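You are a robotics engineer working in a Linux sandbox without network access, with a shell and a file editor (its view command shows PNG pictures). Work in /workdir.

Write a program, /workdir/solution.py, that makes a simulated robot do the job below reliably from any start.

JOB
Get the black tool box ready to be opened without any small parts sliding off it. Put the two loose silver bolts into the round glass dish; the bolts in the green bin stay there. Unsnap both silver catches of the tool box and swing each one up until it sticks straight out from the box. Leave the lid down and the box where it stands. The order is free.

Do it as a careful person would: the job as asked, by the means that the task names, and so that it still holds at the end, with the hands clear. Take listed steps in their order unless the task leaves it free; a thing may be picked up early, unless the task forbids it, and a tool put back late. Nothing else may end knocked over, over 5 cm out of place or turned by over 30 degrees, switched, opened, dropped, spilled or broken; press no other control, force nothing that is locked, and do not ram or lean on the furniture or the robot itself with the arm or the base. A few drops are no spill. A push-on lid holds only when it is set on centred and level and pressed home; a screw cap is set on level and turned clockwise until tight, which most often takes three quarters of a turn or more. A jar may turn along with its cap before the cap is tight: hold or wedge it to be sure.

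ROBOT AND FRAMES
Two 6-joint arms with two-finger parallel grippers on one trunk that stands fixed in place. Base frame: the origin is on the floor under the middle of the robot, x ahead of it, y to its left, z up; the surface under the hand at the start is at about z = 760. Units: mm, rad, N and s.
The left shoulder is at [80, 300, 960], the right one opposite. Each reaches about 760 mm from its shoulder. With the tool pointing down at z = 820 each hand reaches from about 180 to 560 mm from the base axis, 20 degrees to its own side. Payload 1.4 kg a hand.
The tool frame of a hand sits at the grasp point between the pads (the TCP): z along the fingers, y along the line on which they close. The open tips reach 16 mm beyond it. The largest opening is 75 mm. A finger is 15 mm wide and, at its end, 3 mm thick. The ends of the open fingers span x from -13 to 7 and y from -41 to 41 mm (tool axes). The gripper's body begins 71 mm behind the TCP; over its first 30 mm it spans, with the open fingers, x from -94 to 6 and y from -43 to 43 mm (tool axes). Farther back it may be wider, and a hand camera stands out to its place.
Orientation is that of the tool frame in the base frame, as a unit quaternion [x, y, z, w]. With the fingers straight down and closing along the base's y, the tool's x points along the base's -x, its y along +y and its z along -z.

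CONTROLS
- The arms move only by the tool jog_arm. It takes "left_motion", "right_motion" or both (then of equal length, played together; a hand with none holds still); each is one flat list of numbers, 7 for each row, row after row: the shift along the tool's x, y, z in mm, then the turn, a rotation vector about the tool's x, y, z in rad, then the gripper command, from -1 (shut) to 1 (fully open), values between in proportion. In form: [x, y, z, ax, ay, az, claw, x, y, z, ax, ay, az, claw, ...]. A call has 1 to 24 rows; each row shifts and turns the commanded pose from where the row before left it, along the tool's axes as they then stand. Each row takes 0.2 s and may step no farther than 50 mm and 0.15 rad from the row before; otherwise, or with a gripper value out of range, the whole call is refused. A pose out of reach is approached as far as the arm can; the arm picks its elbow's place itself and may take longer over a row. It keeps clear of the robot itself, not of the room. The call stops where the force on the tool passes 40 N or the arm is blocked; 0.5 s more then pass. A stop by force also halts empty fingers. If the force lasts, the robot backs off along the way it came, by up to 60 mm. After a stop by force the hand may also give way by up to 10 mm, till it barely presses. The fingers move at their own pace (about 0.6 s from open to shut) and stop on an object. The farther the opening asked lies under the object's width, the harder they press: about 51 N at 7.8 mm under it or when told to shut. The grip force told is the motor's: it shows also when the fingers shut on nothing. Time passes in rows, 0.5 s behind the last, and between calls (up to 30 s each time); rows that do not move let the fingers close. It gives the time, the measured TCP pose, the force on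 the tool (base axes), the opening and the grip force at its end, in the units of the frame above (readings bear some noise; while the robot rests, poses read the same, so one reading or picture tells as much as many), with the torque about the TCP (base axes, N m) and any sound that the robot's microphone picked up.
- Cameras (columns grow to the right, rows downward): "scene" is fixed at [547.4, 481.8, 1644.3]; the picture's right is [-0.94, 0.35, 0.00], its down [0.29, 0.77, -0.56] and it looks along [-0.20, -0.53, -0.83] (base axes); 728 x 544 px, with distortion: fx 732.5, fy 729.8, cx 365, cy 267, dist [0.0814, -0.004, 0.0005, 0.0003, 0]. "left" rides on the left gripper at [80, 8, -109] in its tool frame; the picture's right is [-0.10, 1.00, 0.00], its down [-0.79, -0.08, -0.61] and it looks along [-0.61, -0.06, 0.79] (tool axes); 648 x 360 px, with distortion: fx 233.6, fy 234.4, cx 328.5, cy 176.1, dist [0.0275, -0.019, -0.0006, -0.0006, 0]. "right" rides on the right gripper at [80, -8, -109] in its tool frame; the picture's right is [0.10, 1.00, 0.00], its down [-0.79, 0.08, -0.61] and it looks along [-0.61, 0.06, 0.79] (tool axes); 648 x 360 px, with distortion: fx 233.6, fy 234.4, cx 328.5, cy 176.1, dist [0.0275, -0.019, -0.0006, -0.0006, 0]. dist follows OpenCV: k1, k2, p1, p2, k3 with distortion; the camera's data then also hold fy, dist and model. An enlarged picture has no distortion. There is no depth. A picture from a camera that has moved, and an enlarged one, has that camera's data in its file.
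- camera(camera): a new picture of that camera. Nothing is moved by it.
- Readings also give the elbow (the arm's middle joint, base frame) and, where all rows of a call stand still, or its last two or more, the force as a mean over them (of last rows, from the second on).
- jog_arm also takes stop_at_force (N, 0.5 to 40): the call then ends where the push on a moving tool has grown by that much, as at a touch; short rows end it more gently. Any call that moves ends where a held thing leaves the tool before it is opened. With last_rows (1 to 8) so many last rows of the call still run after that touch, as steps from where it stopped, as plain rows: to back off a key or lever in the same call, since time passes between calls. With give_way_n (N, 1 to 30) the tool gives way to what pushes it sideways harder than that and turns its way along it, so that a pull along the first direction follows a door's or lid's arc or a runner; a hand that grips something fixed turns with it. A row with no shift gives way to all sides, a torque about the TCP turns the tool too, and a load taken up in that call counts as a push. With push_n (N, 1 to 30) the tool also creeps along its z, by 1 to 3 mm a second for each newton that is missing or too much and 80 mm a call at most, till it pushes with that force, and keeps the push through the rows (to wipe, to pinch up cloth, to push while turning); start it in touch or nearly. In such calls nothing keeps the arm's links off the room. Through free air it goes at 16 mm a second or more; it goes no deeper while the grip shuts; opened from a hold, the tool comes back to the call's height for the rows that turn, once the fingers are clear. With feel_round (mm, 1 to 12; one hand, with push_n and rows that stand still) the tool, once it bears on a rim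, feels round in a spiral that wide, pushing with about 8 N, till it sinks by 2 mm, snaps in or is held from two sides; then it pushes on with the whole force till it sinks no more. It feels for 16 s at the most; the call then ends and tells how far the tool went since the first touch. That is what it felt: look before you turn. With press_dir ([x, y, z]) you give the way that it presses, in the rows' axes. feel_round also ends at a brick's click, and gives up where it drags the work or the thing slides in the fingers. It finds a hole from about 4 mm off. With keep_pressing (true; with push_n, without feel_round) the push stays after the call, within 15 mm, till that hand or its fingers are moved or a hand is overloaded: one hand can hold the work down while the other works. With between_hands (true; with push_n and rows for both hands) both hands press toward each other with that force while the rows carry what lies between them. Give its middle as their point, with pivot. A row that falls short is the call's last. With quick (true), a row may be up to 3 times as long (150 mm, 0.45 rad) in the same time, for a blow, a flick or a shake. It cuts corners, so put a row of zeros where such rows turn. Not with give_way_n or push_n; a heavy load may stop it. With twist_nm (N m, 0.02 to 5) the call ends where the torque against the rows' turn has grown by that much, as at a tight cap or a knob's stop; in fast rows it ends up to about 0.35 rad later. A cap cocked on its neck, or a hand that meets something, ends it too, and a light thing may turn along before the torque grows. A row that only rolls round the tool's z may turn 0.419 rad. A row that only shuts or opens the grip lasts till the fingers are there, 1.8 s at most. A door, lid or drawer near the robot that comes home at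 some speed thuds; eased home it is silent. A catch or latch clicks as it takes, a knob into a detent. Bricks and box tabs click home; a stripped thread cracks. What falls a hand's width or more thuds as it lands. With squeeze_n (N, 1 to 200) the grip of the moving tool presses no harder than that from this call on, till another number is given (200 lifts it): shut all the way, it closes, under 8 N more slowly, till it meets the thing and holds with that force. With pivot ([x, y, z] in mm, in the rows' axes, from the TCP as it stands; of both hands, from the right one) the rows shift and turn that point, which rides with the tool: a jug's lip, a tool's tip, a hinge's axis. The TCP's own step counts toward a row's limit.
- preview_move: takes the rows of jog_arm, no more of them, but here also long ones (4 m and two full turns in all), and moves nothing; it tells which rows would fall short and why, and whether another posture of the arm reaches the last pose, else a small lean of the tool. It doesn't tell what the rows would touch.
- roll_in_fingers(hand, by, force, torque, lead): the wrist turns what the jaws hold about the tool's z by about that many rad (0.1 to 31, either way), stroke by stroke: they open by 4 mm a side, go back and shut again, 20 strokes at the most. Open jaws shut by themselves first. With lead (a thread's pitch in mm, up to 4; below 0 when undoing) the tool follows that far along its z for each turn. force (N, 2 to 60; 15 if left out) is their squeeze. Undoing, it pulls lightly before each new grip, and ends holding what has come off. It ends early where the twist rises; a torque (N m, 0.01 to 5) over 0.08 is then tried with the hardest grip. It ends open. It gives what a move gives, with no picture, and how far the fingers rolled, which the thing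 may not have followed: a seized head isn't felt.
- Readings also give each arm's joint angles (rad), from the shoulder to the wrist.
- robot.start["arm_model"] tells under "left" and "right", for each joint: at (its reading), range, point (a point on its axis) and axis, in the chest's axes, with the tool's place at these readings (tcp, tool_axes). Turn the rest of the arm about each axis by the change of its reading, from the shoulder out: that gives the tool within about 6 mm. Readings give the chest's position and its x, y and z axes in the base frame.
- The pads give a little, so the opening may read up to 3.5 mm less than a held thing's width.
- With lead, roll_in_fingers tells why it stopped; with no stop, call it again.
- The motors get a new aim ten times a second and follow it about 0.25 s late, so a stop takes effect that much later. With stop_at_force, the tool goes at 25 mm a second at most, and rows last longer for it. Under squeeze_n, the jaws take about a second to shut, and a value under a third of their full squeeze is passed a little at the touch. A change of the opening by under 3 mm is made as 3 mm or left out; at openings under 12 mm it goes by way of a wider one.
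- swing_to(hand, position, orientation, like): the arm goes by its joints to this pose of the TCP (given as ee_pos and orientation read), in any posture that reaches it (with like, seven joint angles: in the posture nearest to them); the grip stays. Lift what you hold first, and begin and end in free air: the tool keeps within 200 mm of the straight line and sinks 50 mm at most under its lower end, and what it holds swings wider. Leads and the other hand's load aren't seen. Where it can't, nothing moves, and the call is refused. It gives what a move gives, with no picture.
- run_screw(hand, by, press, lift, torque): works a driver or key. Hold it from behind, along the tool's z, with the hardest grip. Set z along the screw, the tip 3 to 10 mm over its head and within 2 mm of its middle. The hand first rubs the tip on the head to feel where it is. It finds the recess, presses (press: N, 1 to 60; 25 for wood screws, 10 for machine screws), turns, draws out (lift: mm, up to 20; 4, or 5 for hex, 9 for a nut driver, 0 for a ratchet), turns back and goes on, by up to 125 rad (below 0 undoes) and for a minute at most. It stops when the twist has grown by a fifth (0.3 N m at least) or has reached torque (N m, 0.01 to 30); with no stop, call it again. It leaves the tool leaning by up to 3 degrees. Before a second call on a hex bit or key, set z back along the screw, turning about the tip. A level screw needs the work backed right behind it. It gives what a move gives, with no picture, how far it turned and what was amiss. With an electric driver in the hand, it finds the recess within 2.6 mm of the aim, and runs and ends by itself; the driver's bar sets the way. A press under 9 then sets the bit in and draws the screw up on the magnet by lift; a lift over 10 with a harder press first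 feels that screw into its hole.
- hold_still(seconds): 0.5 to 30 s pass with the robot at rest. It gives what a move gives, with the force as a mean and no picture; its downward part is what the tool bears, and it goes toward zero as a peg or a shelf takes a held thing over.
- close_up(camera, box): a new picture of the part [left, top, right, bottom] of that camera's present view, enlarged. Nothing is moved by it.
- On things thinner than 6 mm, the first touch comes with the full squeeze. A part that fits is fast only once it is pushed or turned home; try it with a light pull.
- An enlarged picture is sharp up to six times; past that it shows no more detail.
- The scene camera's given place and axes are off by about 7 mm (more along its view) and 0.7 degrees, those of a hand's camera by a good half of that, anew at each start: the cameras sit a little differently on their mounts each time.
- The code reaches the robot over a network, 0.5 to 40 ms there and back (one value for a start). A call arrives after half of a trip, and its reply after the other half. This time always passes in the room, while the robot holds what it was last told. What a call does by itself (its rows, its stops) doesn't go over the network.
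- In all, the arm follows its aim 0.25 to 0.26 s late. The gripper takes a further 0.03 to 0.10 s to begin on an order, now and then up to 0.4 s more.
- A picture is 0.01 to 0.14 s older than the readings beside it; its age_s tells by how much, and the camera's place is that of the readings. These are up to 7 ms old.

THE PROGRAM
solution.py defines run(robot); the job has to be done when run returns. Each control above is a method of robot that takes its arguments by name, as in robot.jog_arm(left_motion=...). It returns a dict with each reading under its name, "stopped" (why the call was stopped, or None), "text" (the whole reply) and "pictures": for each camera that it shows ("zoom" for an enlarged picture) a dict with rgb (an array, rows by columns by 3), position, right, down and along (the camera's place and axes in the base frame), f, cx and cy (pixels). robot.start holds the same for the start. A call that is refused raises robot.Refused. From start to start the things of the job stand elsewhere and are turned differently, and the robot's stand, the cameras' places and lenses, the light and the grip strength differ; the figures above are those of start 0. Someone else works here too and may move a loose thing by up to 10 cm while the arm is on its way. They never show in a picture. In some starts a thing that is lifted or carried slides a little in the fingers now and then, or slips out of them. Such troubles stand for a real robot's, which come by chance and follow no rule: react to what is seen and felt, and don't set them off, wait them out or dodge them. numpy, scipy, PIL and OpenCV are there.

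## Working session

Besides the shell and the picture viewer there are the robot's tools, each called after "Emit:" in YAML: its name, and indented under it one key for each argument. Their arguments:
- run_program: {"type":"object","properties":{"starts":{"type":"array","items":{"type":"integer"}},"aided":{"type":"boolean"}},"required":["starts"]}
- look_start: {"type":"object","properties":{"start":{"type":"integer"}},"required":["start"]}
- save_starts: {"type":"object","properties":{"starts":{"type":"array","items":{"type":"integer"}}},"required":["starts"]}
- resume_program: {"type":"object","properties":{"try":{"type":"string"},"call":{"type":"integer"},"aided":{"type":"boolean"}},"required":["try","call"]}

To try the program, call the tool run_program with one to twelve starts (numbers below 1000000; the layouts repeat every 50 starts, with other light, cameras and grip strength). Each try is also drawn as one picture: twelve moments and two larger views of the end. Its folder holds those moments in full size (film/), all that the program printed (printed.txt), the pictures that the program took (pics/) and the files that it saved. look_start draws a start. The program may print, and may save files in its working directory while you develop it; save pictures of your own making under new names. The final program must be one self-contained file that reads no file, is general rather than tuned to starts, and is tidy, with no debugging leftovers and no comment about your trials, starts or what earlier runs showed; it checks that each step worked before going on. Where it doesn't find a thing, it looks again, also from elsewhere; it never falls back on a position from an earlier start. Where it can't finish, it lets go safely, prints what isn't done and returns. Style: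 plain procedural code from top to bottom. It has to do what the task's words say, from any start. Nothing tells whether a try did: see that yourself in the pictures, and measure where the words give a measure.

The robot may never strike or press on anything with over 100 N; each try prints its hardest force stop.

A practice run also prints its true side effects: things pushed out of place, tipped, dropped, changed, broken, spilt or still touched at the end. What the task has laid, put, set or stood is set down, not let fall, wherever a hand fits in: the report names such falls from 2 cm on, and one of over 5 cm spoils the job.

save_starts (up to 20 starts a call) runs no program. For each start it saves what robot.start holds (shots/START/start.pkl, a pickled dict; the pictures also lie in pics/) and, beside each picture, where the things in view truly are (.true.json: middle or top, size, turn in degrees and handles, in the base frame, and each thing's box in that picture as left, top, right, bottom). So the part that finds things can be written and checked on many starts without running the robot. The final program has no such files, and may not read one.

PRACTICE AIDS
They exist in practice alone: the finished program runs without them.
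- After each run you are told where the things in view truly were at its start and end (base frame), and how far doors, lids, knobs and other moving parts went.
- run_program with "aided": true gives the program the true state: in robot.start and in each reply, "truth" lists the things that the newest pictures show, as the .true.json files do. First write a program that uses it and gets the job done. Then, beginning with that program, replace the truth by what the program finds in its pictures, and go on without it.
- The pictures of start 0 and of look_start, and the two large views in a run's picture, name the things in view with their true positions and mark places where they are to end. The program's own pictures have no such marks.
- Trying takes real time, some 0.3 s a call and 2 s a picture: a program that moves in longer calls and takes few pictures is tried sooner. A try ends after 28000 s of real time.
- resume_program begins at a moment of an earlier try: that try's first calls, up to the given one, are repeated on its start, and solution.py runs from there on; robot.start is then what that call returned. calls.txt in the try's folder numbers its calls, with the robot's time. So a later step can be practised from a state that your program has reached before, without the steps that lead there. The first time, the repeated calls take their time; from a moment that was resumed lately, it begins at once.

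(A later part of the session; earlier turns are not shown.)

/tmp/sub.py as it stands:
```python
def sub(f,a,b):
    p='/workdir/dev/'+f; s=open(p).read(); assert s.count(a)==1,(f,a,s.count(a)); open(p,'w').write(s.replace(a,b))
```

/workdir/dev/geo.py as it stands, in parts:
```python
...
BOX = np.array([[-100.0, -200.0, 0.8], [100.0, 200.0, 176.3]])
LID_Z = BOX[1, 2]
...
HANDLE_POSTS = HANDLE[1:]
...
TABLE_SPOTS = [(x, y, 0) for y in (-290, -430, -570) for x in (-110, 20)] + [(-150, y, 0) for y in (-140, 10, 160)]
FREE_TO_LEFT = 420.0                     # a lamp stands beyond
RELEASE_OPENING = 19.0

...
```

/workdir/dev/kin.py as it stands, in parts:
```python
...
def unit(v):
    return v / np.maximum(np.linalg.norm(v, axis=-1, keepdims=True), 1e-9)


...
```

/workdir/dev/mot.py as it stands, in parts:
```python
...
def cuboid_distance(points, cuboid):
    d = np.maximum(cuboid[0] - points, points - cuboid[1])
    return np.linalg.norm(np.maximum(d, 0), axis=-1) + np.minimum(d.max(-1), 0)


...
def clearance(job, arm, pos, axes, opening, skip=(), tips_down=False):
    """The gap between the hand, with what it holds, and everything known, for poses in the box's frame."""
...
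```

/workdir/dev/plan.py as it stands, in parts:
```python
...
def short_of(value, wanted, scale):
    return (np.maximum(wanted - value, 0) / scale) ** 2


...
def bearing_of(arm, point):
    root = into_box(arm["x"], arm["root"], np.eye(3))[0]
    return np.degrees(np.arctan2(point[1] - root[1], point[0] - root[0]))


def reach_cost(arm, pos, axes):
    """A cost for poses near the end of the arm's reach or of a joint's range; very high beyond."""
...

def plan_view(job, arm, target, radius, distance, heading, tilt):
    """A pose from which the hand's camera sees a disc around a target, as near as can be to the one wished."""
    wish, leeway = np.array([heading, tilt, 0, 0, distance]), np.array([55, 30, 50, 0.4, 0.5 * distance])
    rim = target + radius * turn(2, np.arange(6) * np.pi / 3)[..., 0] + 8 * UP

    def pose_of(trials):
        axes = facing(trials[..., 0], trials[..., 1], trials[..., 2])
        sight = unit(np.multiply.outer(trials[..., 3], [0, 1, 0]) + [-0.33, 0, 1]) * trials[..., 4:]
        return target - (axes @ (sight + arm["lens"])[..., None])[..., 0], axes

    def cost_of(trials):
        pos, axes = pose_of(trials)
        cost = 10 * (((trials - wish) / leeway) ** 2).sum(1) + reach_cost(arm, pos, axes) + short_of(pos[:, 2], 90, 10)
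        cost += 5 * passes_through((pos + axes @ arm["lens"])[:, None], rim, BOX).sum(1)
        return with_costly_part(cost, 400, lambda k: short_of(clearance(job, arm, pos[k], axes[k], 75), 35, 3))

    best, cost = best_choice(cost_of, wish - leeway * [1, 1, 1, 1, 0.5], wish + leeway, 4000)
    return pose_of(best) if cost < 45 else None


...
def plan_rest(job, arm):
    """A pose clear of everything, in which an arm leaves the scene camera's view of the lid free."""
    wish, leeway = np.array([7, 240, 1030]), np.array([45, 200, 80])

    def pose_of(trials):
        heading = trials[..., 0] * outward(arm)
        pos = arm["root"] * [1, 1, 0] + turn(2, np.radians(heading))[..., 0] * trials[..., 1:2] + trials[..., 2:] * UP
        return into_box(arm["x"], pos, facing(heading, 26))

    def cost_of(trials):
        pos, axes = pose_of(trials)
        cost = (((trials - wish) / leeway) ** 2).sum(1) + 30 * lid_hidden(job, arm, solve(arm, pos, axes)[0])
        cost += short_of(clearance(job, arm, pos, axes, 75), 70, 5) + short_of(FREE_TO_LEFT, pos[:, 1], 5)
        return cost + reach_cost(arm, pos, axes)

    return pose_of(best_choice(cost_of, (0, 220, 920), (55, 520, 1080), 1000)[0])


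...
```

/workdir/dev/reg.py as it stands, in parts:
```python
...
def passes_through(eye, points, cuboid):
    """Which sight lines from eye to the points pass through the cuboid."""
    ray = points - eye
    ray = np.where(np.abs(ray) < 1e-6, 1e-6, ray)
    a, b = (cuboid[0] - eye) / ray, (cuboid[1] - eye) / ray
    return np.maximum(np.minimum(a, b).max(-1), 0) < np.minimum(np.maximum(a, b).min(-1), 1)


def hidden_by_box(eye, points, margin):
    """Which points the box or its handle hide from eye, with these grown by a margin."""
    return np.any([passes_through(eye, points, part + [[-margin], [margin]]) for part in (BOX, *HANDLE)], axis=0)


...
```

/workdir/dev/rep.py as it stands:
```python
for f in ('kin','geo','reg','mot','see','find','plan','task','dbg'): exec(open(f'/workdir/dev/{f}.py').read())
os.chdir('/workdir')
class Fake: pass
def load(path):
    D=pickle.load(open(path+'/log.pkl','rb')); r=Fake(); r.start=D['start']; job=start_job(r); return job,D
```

```bash
cd /workdir; python3 - <<'E'
exec(open('/tmp/sub.py').read())
sub('geo.py','''FREE_TO_LEFT = 420.0                     # a lamp stands beyond
''','''REST_REACH = {"right": 520.0, "left": 260.0}         # a lamp stands on the left
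''')
sub('plan.py','''        cost += short_of(clearance(job, arm, pos, axes, 75), 70, 5) + short_of(FREE_TO_LEFT, pos[:, 1], 5)
        return cost + reach_cost(arm, pos, axes)
''','''        return cost + short_of(clearance(job, arm, pos, axes, 75), 70, 5) + reach_cost(arm, pos, axes)
''')
sub('plan.py','''(55, 520, 1080)''','''(55, REST_REACH[arm["name"]], 1080)''')
E
cat > /tmp/t65.py <<'E'
exec(open('/workdir/dev/rep.py').read())
job,D=load('runs/035_start4025')
rng=np.random.default_rng(0)
B=np.c_[rng.uniform(-85,85,600),rng.uniform(-185,130,600),np.full(600,LID_Z+7)]; yaw=rng.uniform(0,np.pi,600)
PT=B[:,None]+np.linspace(-27,27,7)[None,:,None]*np.c_[np.cos(yaw),np.sin(yaw),0*yaw][:,None]
ok=np.min([cuboid_distance(PT,p).min(1) for p in HANDLE_POSTS],axis=0)>5; B=B[ok]; PT=PT[ok]
def cover(views,name='right'):
  for box in ((579.5,0),(629.5,50),(679.5,0),(679.5,100)):
    arm=job[name]; arm['x'][:]=0; arm['x'][:3]=np.r_[box,760]; seen=np.zeros(len(B),bool); o=''
    for spot,rad,dist,swing,tilt in views:
        spot=np.r_[spot,LID_Z]
        p=plan_view(job,arm,spot,rad,dist,bearing_of(arm,spot)+swing,tilt)
        if not p: o+=' none'; continue
        eye=p[0]+p[1]@arm['lens']; e=unit(eye-spot)
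        vis=(~hidden_by_box(eye,PT,1)).mean(1)>0.8
        vis&=(np.abs(B-spot)[:,:2].max(1)<90)&(unit(eye-B)[:,2]>0.33)
        seen|=vis; o+=' el%.0f az%.0f d%.0f'%(np.degrees(np.arcsin(e[2])),np.degrees(np.arctan2(-e[1],-e[0])),np.linalg.norm(eye-spot))
    print(box,'%.2f'%seen.mean(),'behind handle %.2f'%seen[(B[:,0]>10)&(np.abs(B[:,1])<70)].mean(),o)
if __name__=='__main__':
  cover([((0,y),70,260,0,35) for y in (-130,0,130)])
E
python3 /tmp/t65.py
```

```text
(579.5, 0) 0.74 behind handle 0.20  el37 az19 d258 el36 az32 d255 el29 az41 d283
(629.5, 50) 0.71 behind handle 0.14  el36 az24 d257 el30 az31 d281 el21 az40 d281
(679.5, 0) 0.72 behind handle 0.17  el32 az14 d275 el27 az22 d278 el20 az34 d284
(679.5, 100) 0.65 behind handle 0.19  el29 az25 d283 el22 az33 d291 el13 az45 d299
```

```bash
cd /workdir; python3 - <<'E'
exec(open('/tmp/sub.py').read())
sub('plan.py','''def plan_view(job, arm, target, radius, distance, heading, tilt):
    """A pose from which the hand's camera sees a disc around a target, as near as can be to the one wished."""
    wish, leeway = np.array([heading, tilt, 0, 0, distance]), np.array([55, 30, 50, 0.4, 0.5 * distance])
''','''def plan_view(job, arm, target, radius, distance, heading, tilt, roll):
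    """A pose from which the hand's camera sees a disc around a target, as near as can be to the one wished."""
    # A hand that is rolled onto its side looks down steeply with the edge of its camera's wide field.
    wish = np.array([heading, tilt, roll, -0.8 * np.sin(np.radians(roll)), distance])
    leeway = np.array([55, 30, 50, 0.4, 0.5 * distance])
''')
sub('plan.py','''passes_through((pos + axes @ arm["lens"])[:, None], rim, BOX).sum(1)''','''hidden_by_box((pos + axes @ arm["lens"])[:, None], rim, 0).sum(1)''')
s=open('/tmp/t65.py').read()
s=s.replace('for spot,rad,dist,swing,tilt in','for spot,rad,dist,swing,tilt,roll in').replace('+swing,tilt)','+swing,tilt,roll)')
s=s[:s.index("if __name__")]+'''
for roll in (95,-95):
  for tilt in (55,):
    print(roll,tilt); cover([(p,30,240,0,tilt,roll) for p in ((0,-130),(-50,0),(55,0),(0,130))])
'''
open('/tmp/t65.py','w').write(s)
E
python3 /tmp/t65.py
```

```text
95 55
(579.5, 0) 0.91 behind handle 0.72  el71 az-22 d241 el71 az-11 d242 el67 az4 d231 el66 az4 d236
(629.5, 50) 0.90 behind handle 0.69  el72 az-5 d242 el72 az11 d246 el63 az5 d238 el57 az14 d249
(679.5, 0) 0.89 behind handle 0.67  el66 az-10 d247 el68 az1 d254 el60 az11 d263 el57 az10 d249
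(679.5, 100) 0.87 behind handle 0.61  el63 az-12 d244 el65 az12 d233 el53 az7 d234 el47 az19 d259
-95 55
(579.5, 0) 0.93 behind handle 0.86  el71 az52 d238 el70 az72 d234 el67 az67 d228 el65 az70 d240
(629.5, 50) 0.91 behind handle 0.83  el71 az55 d238 el71 az69 d242 el65 az54 d233 el57 az68 d245
(679.5, 0) 0.90 behind handle 0.76  el69 az42 d240 el73 az54 d231 el59 az52 d234 el56 az60 d246
(679.5, 100) 0.88 behind handle 0.73  el65 az54 d240 el65 az68 d226 el53 az55 d262 el49 az65 d265
```

```bash
cd /workdir; ls; ls dev; wc -l dev/*.py; cat mk.sh
```

```text
__pycache__
dev
mk.sh
mm.py
mont.py
nt.sh
pics
runs
shots
solution.py
start0
sv.py
tab.py
tab2.py
cal.py
dbg.py
drop.py
e1.py
e10.py
e11.py
e12.py
e13.py
e14.py
e15.py
e16.py
e2.py
e3.py
e4.py
e5.py
e6.py
e7.py
e8.py
e9.py
find.py
fit.py
geo.py
kin.py
lib.py
mot.py
plan.py
reg.py
rep.py
res.py
see.py
spy.py
task.py
    27 dev/cal.py
    66 dev/dbg.py
     9 dev/drop.py
    11 dev/e1.py
    13 dev/e10.py
    21 dev/e11.py
    21 dev/e12.py
    32 dev/e13.py
     7 dev/e14.py
    11 dev/e15.py
    25 dev/e16.py
    27 dev/e2.py
    10 dev/e3.py
    24 dev/e4.py
    39 dev/e5.py
    23 dev/e6.py
    35 dev/e7.py
    73 dev/e8.py
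    10 dev/e9.py
   224 dev/find.py
    80 dev/fit.py
    29 dev/geo.py
    85 dev/kin.py
   108 dev/lib.py
   205 dev/mot.py
   314 dev/plan.py
   209 dev/reg.py
     5 dev/rep.py
    28 dev/res.py
    75 dev/see.py
    57 dev/spy.py
   370 dev/task.py
  2273 total
#!/bin/bash
cd /workdir; (for f in "$@"; do cat dev/$f.py; done) > solution.py
```

```bash
cd /workdir/dev; cat kin.py geo.py reg.py mot.py
```

```text
import cv2
import numpy as np
from scipy.optimize import least_squares, minimize
from scipy.spatial.transform import Rotation

HANDS = ("right", "left")
JOINTS = [0, 1, 3, 4, 5, 6]              # the readings hold a dummy third joint

# Links of an arm in mm, with the arm pointing straight up.
SHOULDER = np.array([20.0, 0.0, 0.0])
UPPER_ARM = np.array([0.0, 0.0, 264.0])
FOREARM = np.array([-60.0, 0.0, 245.0])
WRIST = np.array([0.0, 0.0, 74.0])
HAND = np.array([44.0, 0.0, 166.3])
ARM_RADIUS = 70.0


def turn(axis, angle):
    """Rotation matrices about x, y or z (0, 1, 2) for an angle or an array of angles."""
    angle = np.asarray(angle, float)
    i, j = (axis + 1) % 3, (axis + 2) % 3
    m = np.zeros(angle.shape + (3, 3))
    m[..., axis, axis] = 1
    m[..., i, i] = m[..., j, j] = np.cos(angle)
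    m[..., j, i] = np.sin(angle)
    m[..., i, j] = -np.sin(angle)
    return m


def from_rotvec(v):
    return Rotation.from_rotvec(v).as_matrix()


def to_rotvec(m):
    return Rotation.from_matrix(m).as_rotvec()


def unit(v):
    return v / np.maximum(np.linalg.norm(v, axis=-1, keepdims=True), 1e-9)


def facing(heading, tilt, roll=0.0):
    """Tool axes from degrees: fingers tilted from straight down toward a heading, then rolled."""
    return turn(2, np.radians(heading)) @ turn(1, np.radians(180.0 - tilt)) @ turn(2, np.radians(roll))


def forward(arm, q):
    """TCP and tool axes in the base frame for joint angles (last axis)."""
    pitch = np.cumsum(q[..., 1:4], axis=-1)
    swing, wrist = turn(2, q[..., 0]), turn(1, pitch[..., 2])
    reach = SHOULDER + turn(1, pitch[..., 0]) @ UPPER_ARM + turn(1, pitch[..., 1]) @ FOREARM + wrist @ WRIST
    axes = swing @ wrist @ turn(0, q[..., 4] - np.pi / 2) @ turn(2, q[..., 5])
    return arm["root"] + (swing @ reach[..., None])[..., 0] + axes @ HAND, axes


def inverse(arm, pos, axes):
    """Joint angles with the elbow up, and how many mm the arm could stretch farther."""
    centre = pos - axes @ HAND - arm["root"]
    swing = np.arctan2(centre[..., 1], centre[..., 0])
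    m = turn(2, -swing) @ axes
    pitch = np.arctan2(m[..., 0, 2], m[..., 2, 2])
    pitch = np.where(pitch < -np.pi / 2, pitch + 2 * np.pi, pitch)
    out = np.hypot(centre[..., 0], centre[..., 1]) - SHOULDER[0] - WRIST[2] * np.sin(pitch)
    up = centre[..., 2] - WRIST[2] * np.cos(pitch)
    a, b, span = np.linalg.norm(UPPER_ARM), np.linalg.norm(FOREARM), np.hypot(out, up)
    bend = np.arccos(np.clip((span ** 2 - a * a - b * b) / (2 * a * b), -1, 1))
    shoulder = np.arctan2(out, up) - np.arctan2(b * np.sin(bend), a + b * np.cos(bend))
    elbow = bend - np.arctan2(FOREARM[0], FOREARM[2])
    yaw = np.pi / 2 - np.arcsin(np.clip(m[..., 1, 2], -1, 1))
    roll = np.arctan2(m[..., 1, 0], m[..., 1, 1])
    return np.stack([swing, shoulder, elbow, pitch - shoulder - elbow, yaw, roll], axis=-1), a + b - span

def best_choice(cost_of, low, high, count):
    """The numbers between low and high with the least cost, by ever narrower random trials."""
    rng = np.random.default_rng(2)
    low, high = np.array(low, float), np.array(high, float)
    trials = rng.uniform(low, high, (count, len(low)))
    for spread, keep in ((0.06, 50), (0.03, 25), (0.015, 10), (0.007, 1)):
        costs = cost_of(trials)
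        best = trials[np.argsort(costs)[:keep]]
        trials = np.repeat(best, count // 20 // keep + 4, 0)
        trials = np.vstack([best, np.clip(trials + rng.normal(0, spread, trials.shape) * (high - low), low, high)])
    return best[0], costs.min()



# The tool box in its own frame: origin on the table under its middle, x to its back, y to its left.
TABLE_Z = 760.0
BOX = np.array([[-100.0, -200.0, 0.8], [100.0, 200.0, 176.3]])
LID_Z = BOX[1, 2]
HANDLE = np.array([[[-11.0, -69.0, 205.0], [11.0, 69.0, 214.0]],
                   [[-8.0, -68.0, LID_Z], [8.0, -55.0, 205.0]], [[-8.0, 55.0, LID_Z], [8.0, 68.0, 205.0]]])
HANDLE_BLOCK = np.array([[-11.0, -69.0, LID_Z], [11.0, 69.0, 214.0]])
HANDLE_POSTS = HANDLE[1:]
CATCH_Y = {"right": -112.0, "left": 112.0}
CATCH_HINGE = np.array([-102.5, 0.0, 138.0])
CATCH_PLATE = np.array([[-10.7, -15.3, -59.7], [-10.7, 15.3, -59.7], [-10.7, 15.3, 2.0], [-10.7, -15.3, 2.0]])
BOLT_LENGTH, SHANK_RADIUS, HEAD_RADIUS, BOLT_AXIS_Z = 58.0, 5.0, 10.0, 7.0
DISH_RADIUS, DISH_HEIGHT, DISH_FLOOR = 44.3, 24.0, 4.0
UP = np.array([0.0, 0.0, 1.0])

# Outline of the finger on the +y side as its camera sees it: x, distance from the pad's face, z.
FINGER_OUTLINE = np.array([[7.5, 21.8, -50.0], [7.5, 6.5, -13.1], [7.5, 1.7, 14.0], [7.5, 0.0, 14.0],
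                           [-9.8, 0.0, 14.0], [-39.2, 0.0, -30.0]])

# Where things are sought, in the same frame: areas as (x0, y0, x1, y1), and spots to look at.
LID_AREA, TABLE_AREA = (-115, -215, 115, 215), (-260, -620, 170, -225)
LID_SPOTS = [(0, y, LID_Z) for y in (-130, 0, 130)]
TABLE_SPOTS = [(x, y, 0) for y in (-290, -430, -570) for x in (-110, 20)] + [(-150, y, 0) for y in (-140, 10, 160)]
REST_REACH = {"right": 520.0, "left": 260.0}         # a lamp stands on the left
RELEASE_OPENING = 19.0

# A finger fits under the handle's bar and over a bolt at about this tilt, with the other finger above the bar.
UNDER_BAR_TILT, UNDER_BAR_OPENING = 81.5, 36.0

# ---------------------------------------------------------------- cameras
# Each camera has a running estimate of 16 numbers: the box (x, y, z, yaw), the errors of
# the arm's six joint readings, and the shift and turn of the camera on its mount.
BOX_PART, JOINT_PART, MOUNT_SHIFT, MOUNT_TURN = slice(0, 4), slice(4, 10), slice(10, 13), slice(13, 16)


def camera_pose(view, x, in_tool=False):
    """Where a view was taken from, in the box's frame or the tool's, under estimates x."""
    pos = view["read_pos"] + x[..., MOUNT_SHIFT] @ view["read_axes"].T
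    axes = view["read_axes"] @ from_rotvec(x[..., MOUNT_TURN])
    if "q" not in view:
        return into_box(x, pos, axes)
    tcp, tool = forward(view["arm"], view["q"])
    pos, axes = (pos - tcp) @ tool, tool.T @ axes
    if in_tool:
        return pos, axes
    tcp, tool = forward(view["arm"], view["q"] + x[..., JOINT_PART])
    return into_box(x, tcp + (tool @ pos[..., None])[..., 0], tool @ axes)


def into_box(x, pos, axes):
    back = turn(2, -x[..., 3])
    return (back @ (pos - x[..., :3])[..., None])[..., 0], back @ axes


def project(view, points, pose=None):
    """Pixels of points (n by 3); what is outside the lens's field lands far outside the picture."""
    pos, axes = pose or view["pose"]
    c = (points - pos[..., None, :]) @ axes
    a, b = (c[..., i] / np.maximum(c[..., 2], 1e-3) for i in (0, 1))
    k1, k2, p1, p2, _ = view["dist"]
    r2 = np.minimum(a * a + b * b, 3.5)
    gain = 1 + r2 * (k1 + k2 * r2)
    a, b = np.clip(a, -4, 4), np.clip(b, -4, 4)
    return np.stack([a * gain + 2 * p1 * a * b + p2 * (r2 + 2 * a * a),
                     b * gain + 2 * p2 * a * b + p1 * (r2 + 2 * b * b)], axis=-1) * view["focal"] + view["centre"]


def sample(image, pixels):
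    """Bilinear values at an array (rows by columns by 2) of pixels; zero outside."""
    return cv2.remap(image, pixels.astype(np.float32), None, cv2.INTER_LINEAR)


def make_view(picture):
    axes = np.column_stack([picture[k] for k in ("right", "down", "along")])
    return {"image": 16 * np.sqrt(picture["rgb"].astype(np.float32)),
            "clear": np.pad(np.ones(np.subtract(picture["rgb"].shape[:2], 6), np.float32), 3),
            "read_pos": np.array(picture["position"], float), "read_axes": Rotation.from_matrix(axes).as_matrix(),
            "focal": np.array([picture["f"], picture.get("fy", picture["f"])]),
            "centre": np.array([picture["cx"], picture["cy"]]), "dist": picture.get("dist", np.zeros(5))}


def hide(view, points, pose=None, margin=2):
    """Mark the convex body with these corners as blocking the view."""
    outline = cv2.convexHull(np.round(project(view, points, pose)).astype(np.int32))
    cv2.fillConvexPoly(view["clear"], outline, 0.0)
    cv2.polylines(view["clear"], [outline], True, 0.0, 2 * margin + 1)


def corners(cuboid):
    return np.array([[x, y, z] for x in cuboid[:, 0] for y in cuboid[:, 1] for z in cuboid[:, 2]])


def edge_points(a, b, count):
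    """Rows of point and direction along the edge from a to b."""
    t = (np.arange(count)[:, None] + 1.0) / (count + 1)
    return np.hstack([a + (b - a) * t, np.tile(unit(b - a), (count, 1))])


def cuboid_edges(cuboid, eye, count):
    """The edges of a standing cuboid that can be seen from eye."""
    rows, c = [], corners(cuboid)
    for i in range(8):
        for axis in range(3):
            if i & (4 >> axis):
                continue
            a, b = c[i], c[i | (4 >> axis)]
            sight = unit(eye - (a + b) / 2) * np.sign(a - cuboid.mean(0))
            sight[axis] = -1
            if sight.max() > 0.06:
                rows.append(edge_points(a, b, count))
    return rows


def catch_point(side, angle, point):
    """A point of a catch, given from its hinge, when the catch is swung up by angle degrees."""
    return CATCH_HINGE + [0, CATCH_Y[side], 0] + point @ turn(1, np.radians(angle)).T


def catch_edges(side, angle):
    c = catch_point(side, angle, CATCH_PLATE)
    return [edge_points(c[i - 1], c[i], 6) for i in range(4)]


def passes_through(eye, points, cuboid):
    """Which sight lines from eye to the points pass through the cuboid."""
    ray = points - eye
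    ray = np.where(np.abs(ray) < 1e-6, 1e-6, ray)
    a, b = (cuboid[0] - eye) / ray, (cuboid[1] - eye) / ray
    return np.maximum(np.minimum(a, b).max(-1), 0) < np.minimum(np.maximum(a, b).min(-1), 1)


def hidden_by_box(eye, points, margin):
    """Which points the box or its handle hide from eye, with these grown by a margin."""
    return np.any([passes_through(eye, points, part + [[-margin], [margin]]) for part in (BOX, *HANDLE)], axis=0)


def box_edges(eye, shut_catches):
    handle = np.vstack([edge for part, count in zip(HANDLE + [[0.5], [-0.5]], (14, 3, 3))
                        for edge in cuboid_edges(part, eye, count)])
    rows = cuboid_edges(BOX, eye, 24) + [handle[~hidden_by_box(eye, handle[:, :3], -1)]]
    if eye[0] < BOX[0, 0] - 80:
        for side in shut_catches:
            rows += catch_edges(side, 0)
    return np.vstack(rows)


def finger_edges(opening):
    rows = []
    for side in (-1, 1):
        c = (FINGER_OUTLINE + [0, opening / 2, 0]) * [1, side, 1]
        rows += [edge_points(c[i], c[i + 1], count) for i, count in ((0, 15), (1, 15), (4, 20))]
    return np.vstack(rows)


def edge_distances(image):
    """For eight directions, each pixel's distance to the nearest straight edge with that normal."""
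    smooth = cv2.GaussianBlur(image, (0, 0), 0.8)
    gx, gy = (cv2.Sobel(smooth, -1, i, 1 - i, scale=1 / 8) for i in (1, 0))
    xx, xy, yy = (cv2.GaussianBlur((a * b).sum(2), (0, 0), 1.5) for a, b in ((gx, gx), (gx, gy), (gy, gy)))
    split = np.hypot(xx - yy, 2 * xy)
    strength = np.sqrt((xx + yy + split) / 2) - 2 * np.sqrt(np.abs(xx + yy - split) / 2)
    angle = np.arctan2(2 * xy, xx - yy) / 2
    crest = (strength > 2.5) & (strength > 0.8 * cv2.dilate(strength, np.ones((3, 3))))
    return np.array([cv2.distanceTransform(np.uint8(~crest | (np.abs(np.sin(angle - k * np.pi / 8)) > 0.27)),
                                           cv2.DIST_L2, 3) for k in range(8)])


def edge_pixels(view, edges, pose):
    pixels = project(view, edges[:, :3], pose)
    along = unit(project(view, edges[:, :3] + edges[:, 3:], pose) - pixels)
    return pixels, along, along @ [[0, 1], [-1, 0]]


def edge_slopes(view, edges, x, normals, in_tool):
    """How far each edge moves along its normal in the picture for a change of each number of x."""
    moved = project(view, edges[:, :3], camera_pose(view, x + np.vstack([np.zeros(16), 1e-4 * np.eye(16)]), in_tool))
    return ((moved[1:] - moved[0]) * normals).sum(2).T / 1e-4


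def search_pose(view, edges, x, cov, in_tool):
    """Among many estimates that cov allows, the one that lays the most edges on the picture's."""
    rng = np.random.default_rng(0)
    distances = edge_distances(view["image"])
    pixels, _, normals = edge_pixels(view, edges, camera_pose(view, x, in_tool))
    bins = np.round(np.arctan2(normals[:, 1], normals[:, 0]) * 8 / np.pi).astype(int) % 8
    near = np.abs(pixels - view["centre"]).max(1) < 500
    slopes = edge_slopes(view, edges[near], x, normals[near], in_tool)
    weight = np.linalg.inv(cov)
    cloud = x + rng.standard_normal((12000, 16)) @ np.linalg.cholesky(cov).T
    for blur, keep in ((8.0, 300), (5.0, 150), (3.0, 60), (2.0, 30), (1.5, 1)):
        pixels = project(view, edges[:, :3], camera_pose(view, cloud, in_tool))
        column, row = (np.clip(pixels[..., i] + 0.5, 0, view["clear"].shape[1 - i] - 1).astype(int) for i in (0, 1))
        fit = np.where(view["clear"][row, column] > 0, np.exp(-0.5 * (distances[bins, row, column] / blur) ** 2), 0.3)
        score = fit.mean(1) - 0.002 * (((cloud - x) @ weight) * (cloud - x)).sum(1)
        best = cloud[np.argsort(-score)[:keep]]
        spread = np.linalg.cholesky(np.linalg.inv(weight + 8 * slopes.T @ slopes / (len(slopes) * blur ** 2)))
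        cloud = np.vstack([best, np.repeat(best, 3000 // keep, 0) + rng.standard_normal((3000, 16)) @ spread.T])
    return best[0]


def match_edges(view, edges, pose, reach):
    """Offset along its normal from each edge to the strongest contrast within reach, and that contrast."""
    pixels, along, normals = edge_pixels(view, edges, pose)
    steps = np.arange(-reach - 1, reach + 1.01, 0.5)
    line = pixels[:, None] + steps[:, None] * normals[:, None]
    profile = sum(sample(view["image"], line + k * along[:, None]) for k in range(-2, 3)) / 5
    contrast = np.linalg.norm(profile[:, 2:] - profile[:, :-2], axis=2)
    rows, k = np.arange(len(edges)), contrast[:, 1:-1].argmax(1) + 1
    before, peak, after = contrast[rows, k - 1], contrast[rows, k], contrast[rows, k + 1]
    offset = steps[k + 1] + np.clip(0.25 * (before - after) / np.minimum(before - 2 * peak + after, -1e-6), -0.5, 0.5)
    # The square root that lifts the dark tones also shifts an edge toward its dark side.
    offset += 0.35 * np.sign((profile[rows, k + 2] - profile[rows, k]).sum(1))
    return offset, normals, np.where(sample(view["clear"], line).min(1) > 0.99, peak, np.nan)


def register(view, estimate, edges, in_tool=False):
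    """Update a camera's estimate so that the edges lie on the picture's; False if they do not fit."""
    prior, weight = estimate["x"], np.linalg.inv(estimate["cov"])
    view["fit"] = 0, 0, 0
    if np.sum(np.abs(project(view, edges[:, :3], camera_pose(view, prior, in_tool)) - view["centre"]).max(1) < 400) < 25:
        return False
    x = search_pose(view, edges[::2], prior, estimate["cov"], in_tool)
    for reach in (4, 3, 2, 2, 2, 2):
        pose = camera_pose(view, x, in_tool)
        offset, normals, contrast = match_edges(view, edges, pose, reach)
        sigma = np.maximum(1.5, 1.5 * view["focal"][0] / np.linalg.norm(edges[:, :3] - pose[0], axis=1))
        trust = np.clip((np.nan_to_num(contrast) - 5) / 15, 0, 1) / (1 + (3 * offset / reach) ** 2) / sigma ** 2
        slopes = edge_slopes(view, edges, x, normals, in_tool)
        gained = weight + slopes.T @ (trust[:, None] * slopes)
        x = x + np.linalg.solve(gained, slopes.T @ (trust * offset) - weight @ (x - prior))
    fitting = np.sum((contrast > 8) & (np.abs(offset) < 1))
    view["fit"] = fitting, np.isfinite(contrast).sum(), (x - prior) @ weight @ (x - prior)
    if fitting < max(25, 0.3 * np.isfinite(contrast).sum()):
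        return False
    estimate.update(x=x, cov=np.linalg.inv(gained))
    return True


# ---------------------------------------------------------------- room for the hand
def finger_points():
    """Points over the surface of the +y finger, with the pad's face at y = 0."""
    rows = []
    for z in (15.5, 10, 3, -5, -13, -22, -32, -44, -57, -71, -90):
        far = np.interp(z, (-62, -30, 15.5), (-92, -40, -6))
        thick = np.interp(z, (-71, -15, 15.5), (28, 6.5, 3))
        rows += [(x, y, z) for x in np.linspace(far, 7, int((7 - far) / 11) + 2) for y in (0, thick)]
    return np.array(rows)


FINGER = finger_points()


def hand_spheres(arm, opening):
    """Centres (tool frame) and radii of spheres that cover the fingers, the wrist, the camera and the load."""
    finger = FINGER + np.multiply.outer(opening, [[0, 0.5, 0]])
    body = [(x, y, -86, 15) for x in (-79, -56, -32, -9) for y in (-28, 0, 28)]
    body += [(x, y, z, 0) for x in (-94, 6) for y in (-43, -21, 0, 21, 43) for z in (-71, -101)]
    body += [(-44, 0, z, 34) for z in (-115, -145)] + [(-44, 0, -175, 45), (-44, 0, -225, 50)]
    body += [(x, arm["lens"][1], -112, 9) for x in (10, 25, 40, 55)] + [(*arm["lens"], 16)]
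    body = np.array(body + arm["load"], float)
    centres = [finger, finger * [1, -1, 1], np.broadcast_to(body[:, :3], np.shape(opening) + (len(body), 3))]
    return np.concatenate(centres, axis=-2), np.r_[np.zeros(2 * len(FINGER)), body[:, 3]]


def cuboid_distance(points, cuboid):
    d = np.maximum(cuboid[0] - points, points - cuboid[1])
    return np.linalg.norm(np.maximum(d, 0), axis=-1) + np.minimum(d.max(-1), 0)


def bolt_axis(bolt):
    return np.array([np.cos(bolt["yaw"]), np.sin(bolt["yaw"]), 0.0])


def bolt_distance(points, bolt):
    """Distance to a bolt, whose axis points from its head to its tail."""
    d = points - bolt["pos"]
    along = d @ bolt_axis(bolt)
    across = np.sqrt(np.maximum((d * d).sum(-1) - along ** 2, 0))
    shank = np.hypot(np.maximum(np.abs(along) - BOLT_LENGTH / 2, 0), across) - SHANK_RADIUS
    head = np.hypot(np.maximum(np.abs(along + 25.5) - 3.5, 0), np.maximum(across - HEAD_RADIUS, 0))
    return np.minimum(shank, head)


def dish_distance(points, centre):
    ring = np.abs(np.linalg.norm(points[..., :2] - centre[:2], axis=-1) - DISH_RADIUS + 1.5) - 1.5
    return np.hypot(np.maximum(ring, 0), np.maximum(points[..., 2] - DISH_HEIGHT, 0))


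def catch_cuboid(job, side):
    plate = catch_point(side, job["catches"][side], np.vstack([CATCH_PLATE, CATCH_PLATE + [10, 0, 0]]))
    return np.array([plate.min(0), plate.max(0)])


def place_points(pos, axes, points):
    return pos[..., None, :] + points @ np.swapaxes(axes, -1, -2)


def things_distance(job, points, skip=()):
    """Distance to the handle, the catches, the dish and the bolts, less the bolts or the "bar" named in skip."""
    gaps = [cuboid_distance(points, part) for part in (HANDLE_POSTS if "bar" in skip else [HANDLE_BLOCK])]
    gaps += [cuboid_distance(points, catch_cuboid(job, side)) for side in HANDS]
    gaps += [bolt_distance(points, bolt) for bolt in job["bolts"] + job["laid"] if not any(bolt is s for s in skip)]
    if job["dish"] is not None:
        gaps.append(dish_distance(points, job["dish"]))
    return np.min(gaps, axis=0)


def clearance(job, arm, pos, axes, opening, skip=(), tips_down=False):
    """The gap between the hand, with what it holds, and everything known, for poses in the box's frame."""
    centres, radii = hand_spheres(arm, opening)
    points = place_points(pos, axes, centres)
    ground = np.minimum(cuboid_distance(points, BOX), points[..., 2])
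    if tips_down:
        ground = np.where(centres[..., 2] > -35, np.inf, ground)
    return (np.minimum(ground, things_distance(job, points, skip)) - radii).min(-1)


# ---------------------------------------------------------------- moving
class Stuck(Exception):
    """A step cannot be done."""


def joints(job, arm):
    """The joint readings, with the left arm's mirrored ones counted like the right arm's."""
    q = np.array(job["reading"][arm["name"] + "_joint angles"])[JOINTS]
    return q if arm["name"] == "right" else q * [-1, 1, 1, 1, -1, -1] + [0, 0, 0, 0, np.pi, 0]


def opening_of(job, arm):
    return job["reading"][arm["name"] + "_opening"]


def pose_at(arm, q):
    """The true pose of the tool in the box's frame at these joint readings."""
    return into_box(arm["x"], *forward(arm, q + arm["x"][JOINT_PART]))


def hand_pose(job, arm):
    return pose_at(arm, joints(job, arm))


def solve(arm, pos, axes, spare=3.0):
    """Joint readings that bring the tool to poses in the box's frame, and which of them can be reached."""
    yaw = turn(2, arm["x"][3])
    true, stretch = inverse(arm, pos @ yaw.T + arm["x"][:3], yaw @ axes)
    q = true - arm["x"][JOINT_PART]
    low, high = arm["limits"][:, 0] + 0.03, arm["limits"][:, 1] - 0.03
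    return q, (stretch > spare) & np.all((np.minimum(q, true) > low) & (np.maximum(q, true) < high), axis=-1)


def blend(arm, waypoints, mm, rad):
    """Joint readings along straight joint moves through the waypoints, the first one left out."""
    steps = []
    for a, b in zip(waypoints[:-1], waypoints[1:]):
        pos, axes = forward(arm, np.linspace(a, b, 9))
        spin = np.linalg.norm(to_rotvec(np.swapaxes(axes[:-1], 1, 2) @ axes[1:]), axis=1)
        count = 1 + int(8 * max(np.linalg.norm(np.diff(pos, axis=0), axis=1).max() / mm, spin.max() / rad))
        steps.append(np.linspace(a, b, count + 1)[1:])
    return np.vstack(steps)


def play(job, arm, path, openings=None):
    """Jog through a path of joint readings; False if a call was stopped or fell short."""
    name = arm["name"]
    pos, axes = forward(arm, np.vstack([arm["aim"], path]))
    back = np.swapaxes(axes[:-1], -1, -2)
    openings = np.broadcast_to(arm["opening"] if openings is None else openings, len(path))
    rows = np.column_stack([(back @ np.diff(pos, axis=0)[..., None])[..., 0], to_rotvec(back @ axes[1:]),
                            np.clip(openings / 37.5 - 1, -1, 1)])
    arm["opening"] = openings[-1]
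    for first in range(0, len(rows), 24):
        try:
            reading = job["robot"].jog_arm(**{name + "_motion": rows[first:first + 24].ravel().tolist()})
        except job["robot"].Refused as refusal:
            reading = dict(job["reading"], stopped=str(refusal))
        job["reading"] = reading
        if reading["stopped"] or any("out of reach" in key for key in reading):
            arm.update(aim=joints(job, arm), lead=np.zeros(6))
            return False
    arm["aim"] = path[-1]
    return True


def set_opening(job, arm, opening):
    play(job, arm, arm["aim"][None], opening)


def trim(job, arm, pos, axes, height_weight=1.0):
    """In free air, lead the command by what the tool still lacks of a place, mostly with the light wrist joints."""
    weights, ease = np.array([1, 1, height_weight]), np.array([0.002, 0.0015, 0.003, 0.01, 0.01, 0])
    first = arm["aim"]
    for _ in range(5):
        here = pose_at(arm, joints(job, arm) + np.vstack([np.zeros(6), np.diag(ease)]))[0] * weights
        error, slopes = pos * weights - here[0], here[1:] - here[0]
        if np.linalg.norm(error) < 1.2:
            break
        step = ease * (slopes @ np.linalg.solve(slopes.T @ slopes + 0.3 * np.eye(3), error))
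        if not play(job, arm, np.clip(arm["aim"] + step, first - 0.04, first + 0.04)[None]):
            return
    arm["lead"] = arm["aim"] - solve(arm, pos, axes)[0]


def glide(job, arm, pos, axes, mm=15.0, openings=None):
    """Go along a straight line to a pose, with the opening changing evenly between two values if given."""
    pos0, axes0 = pose_at(arm, arm["aim"] - arm["lead"])
    spin = to_rotvec(axes0.T @ axes)
    count = 1 + int(max(np.linalg.norm(pos - pos0) / mm, np.linalg.norm(spin) * max(200 / mm, 10),
                        0 if openings is None else np.ptp(openings) / 4))
    t = np.arange(1, count + 1)[:, None] / count
    path, reached = solve(arm, pos0 + (pos - pos0) * t, axes0 @ from_rotvec(spin * t), spare=0.3)
    if openings is not None:
        openings = np.interp(t[:, 0], (0, 1), openings)
    return reached.all() and play(job, arm, path + arm["lead"], openings)


def travel(job, arm, pos, axes, opening=None):
    """Move to a pose by the shortest way found that keeps clear of things; False if it does not get there."""
    goal, reached = solve(arm, pos, axes, spare=1.0)
    if not reached:
        return False
    rng = np.random.default_rng(1)
    start, width = joints(job, arm), max(opening_of(job, arm), opening or 0)
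    start_gap, goal_gap = clearance(job, arm, *pose_at(arm, np.array([start, goal])), width)
    routes = [[start, goal]]
    for k in range(600):
        shares = [rng.uniform(0.1, 0.9)] if k < 250 else [rng.uniform(0, 0.3), rng.uniform(0.7, 1)]
        pos, axes = pose_at(arm, start + np.outer(shares, goal - start))
        away = rng.uniform([-150, -120, -20], [10, 60, 150], (len(shares), 3)) * rng.uniform(0.2, 1.3)
        via, reached = solve(arm, pos + away, axes @ from_rotvec(rng.normal(0, 0.15, (len(shares), 3))))
        if reached.all():
            routes.append([start, *via, goal])
    routes.sort(key=lambda route: np.linalg.norm(np.diff(route, axis=0) * [4, 4, 3, 2, 1.5, 0.5], axis=1).sum())
    for margin, slack in ((22.0, 1.5), (10.0, 1.5), (4.0, 5.0)):
        for route in routes:
            pos, axes = pose_at(arm, blend(arm, route, 15, 0.08))
            needed = np.minimum(start_gap + 0.15 * np.linalg.norm(pos - pose_at(arm, start)[0], axis=1),
                                goal_gap + 0.15 * np.linalg.norm(pos - pos[-1], axis=1))
            if np.all(clearance(job, arm, pos, axes, width) > np.minimum(margin, needed - slack)):
                arm["lead"] = np.zeros(6)
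                return play(job, arm, blend(arm, [arm["aim"]] + route[1:], 40, 0.135), opening)
    return False
```

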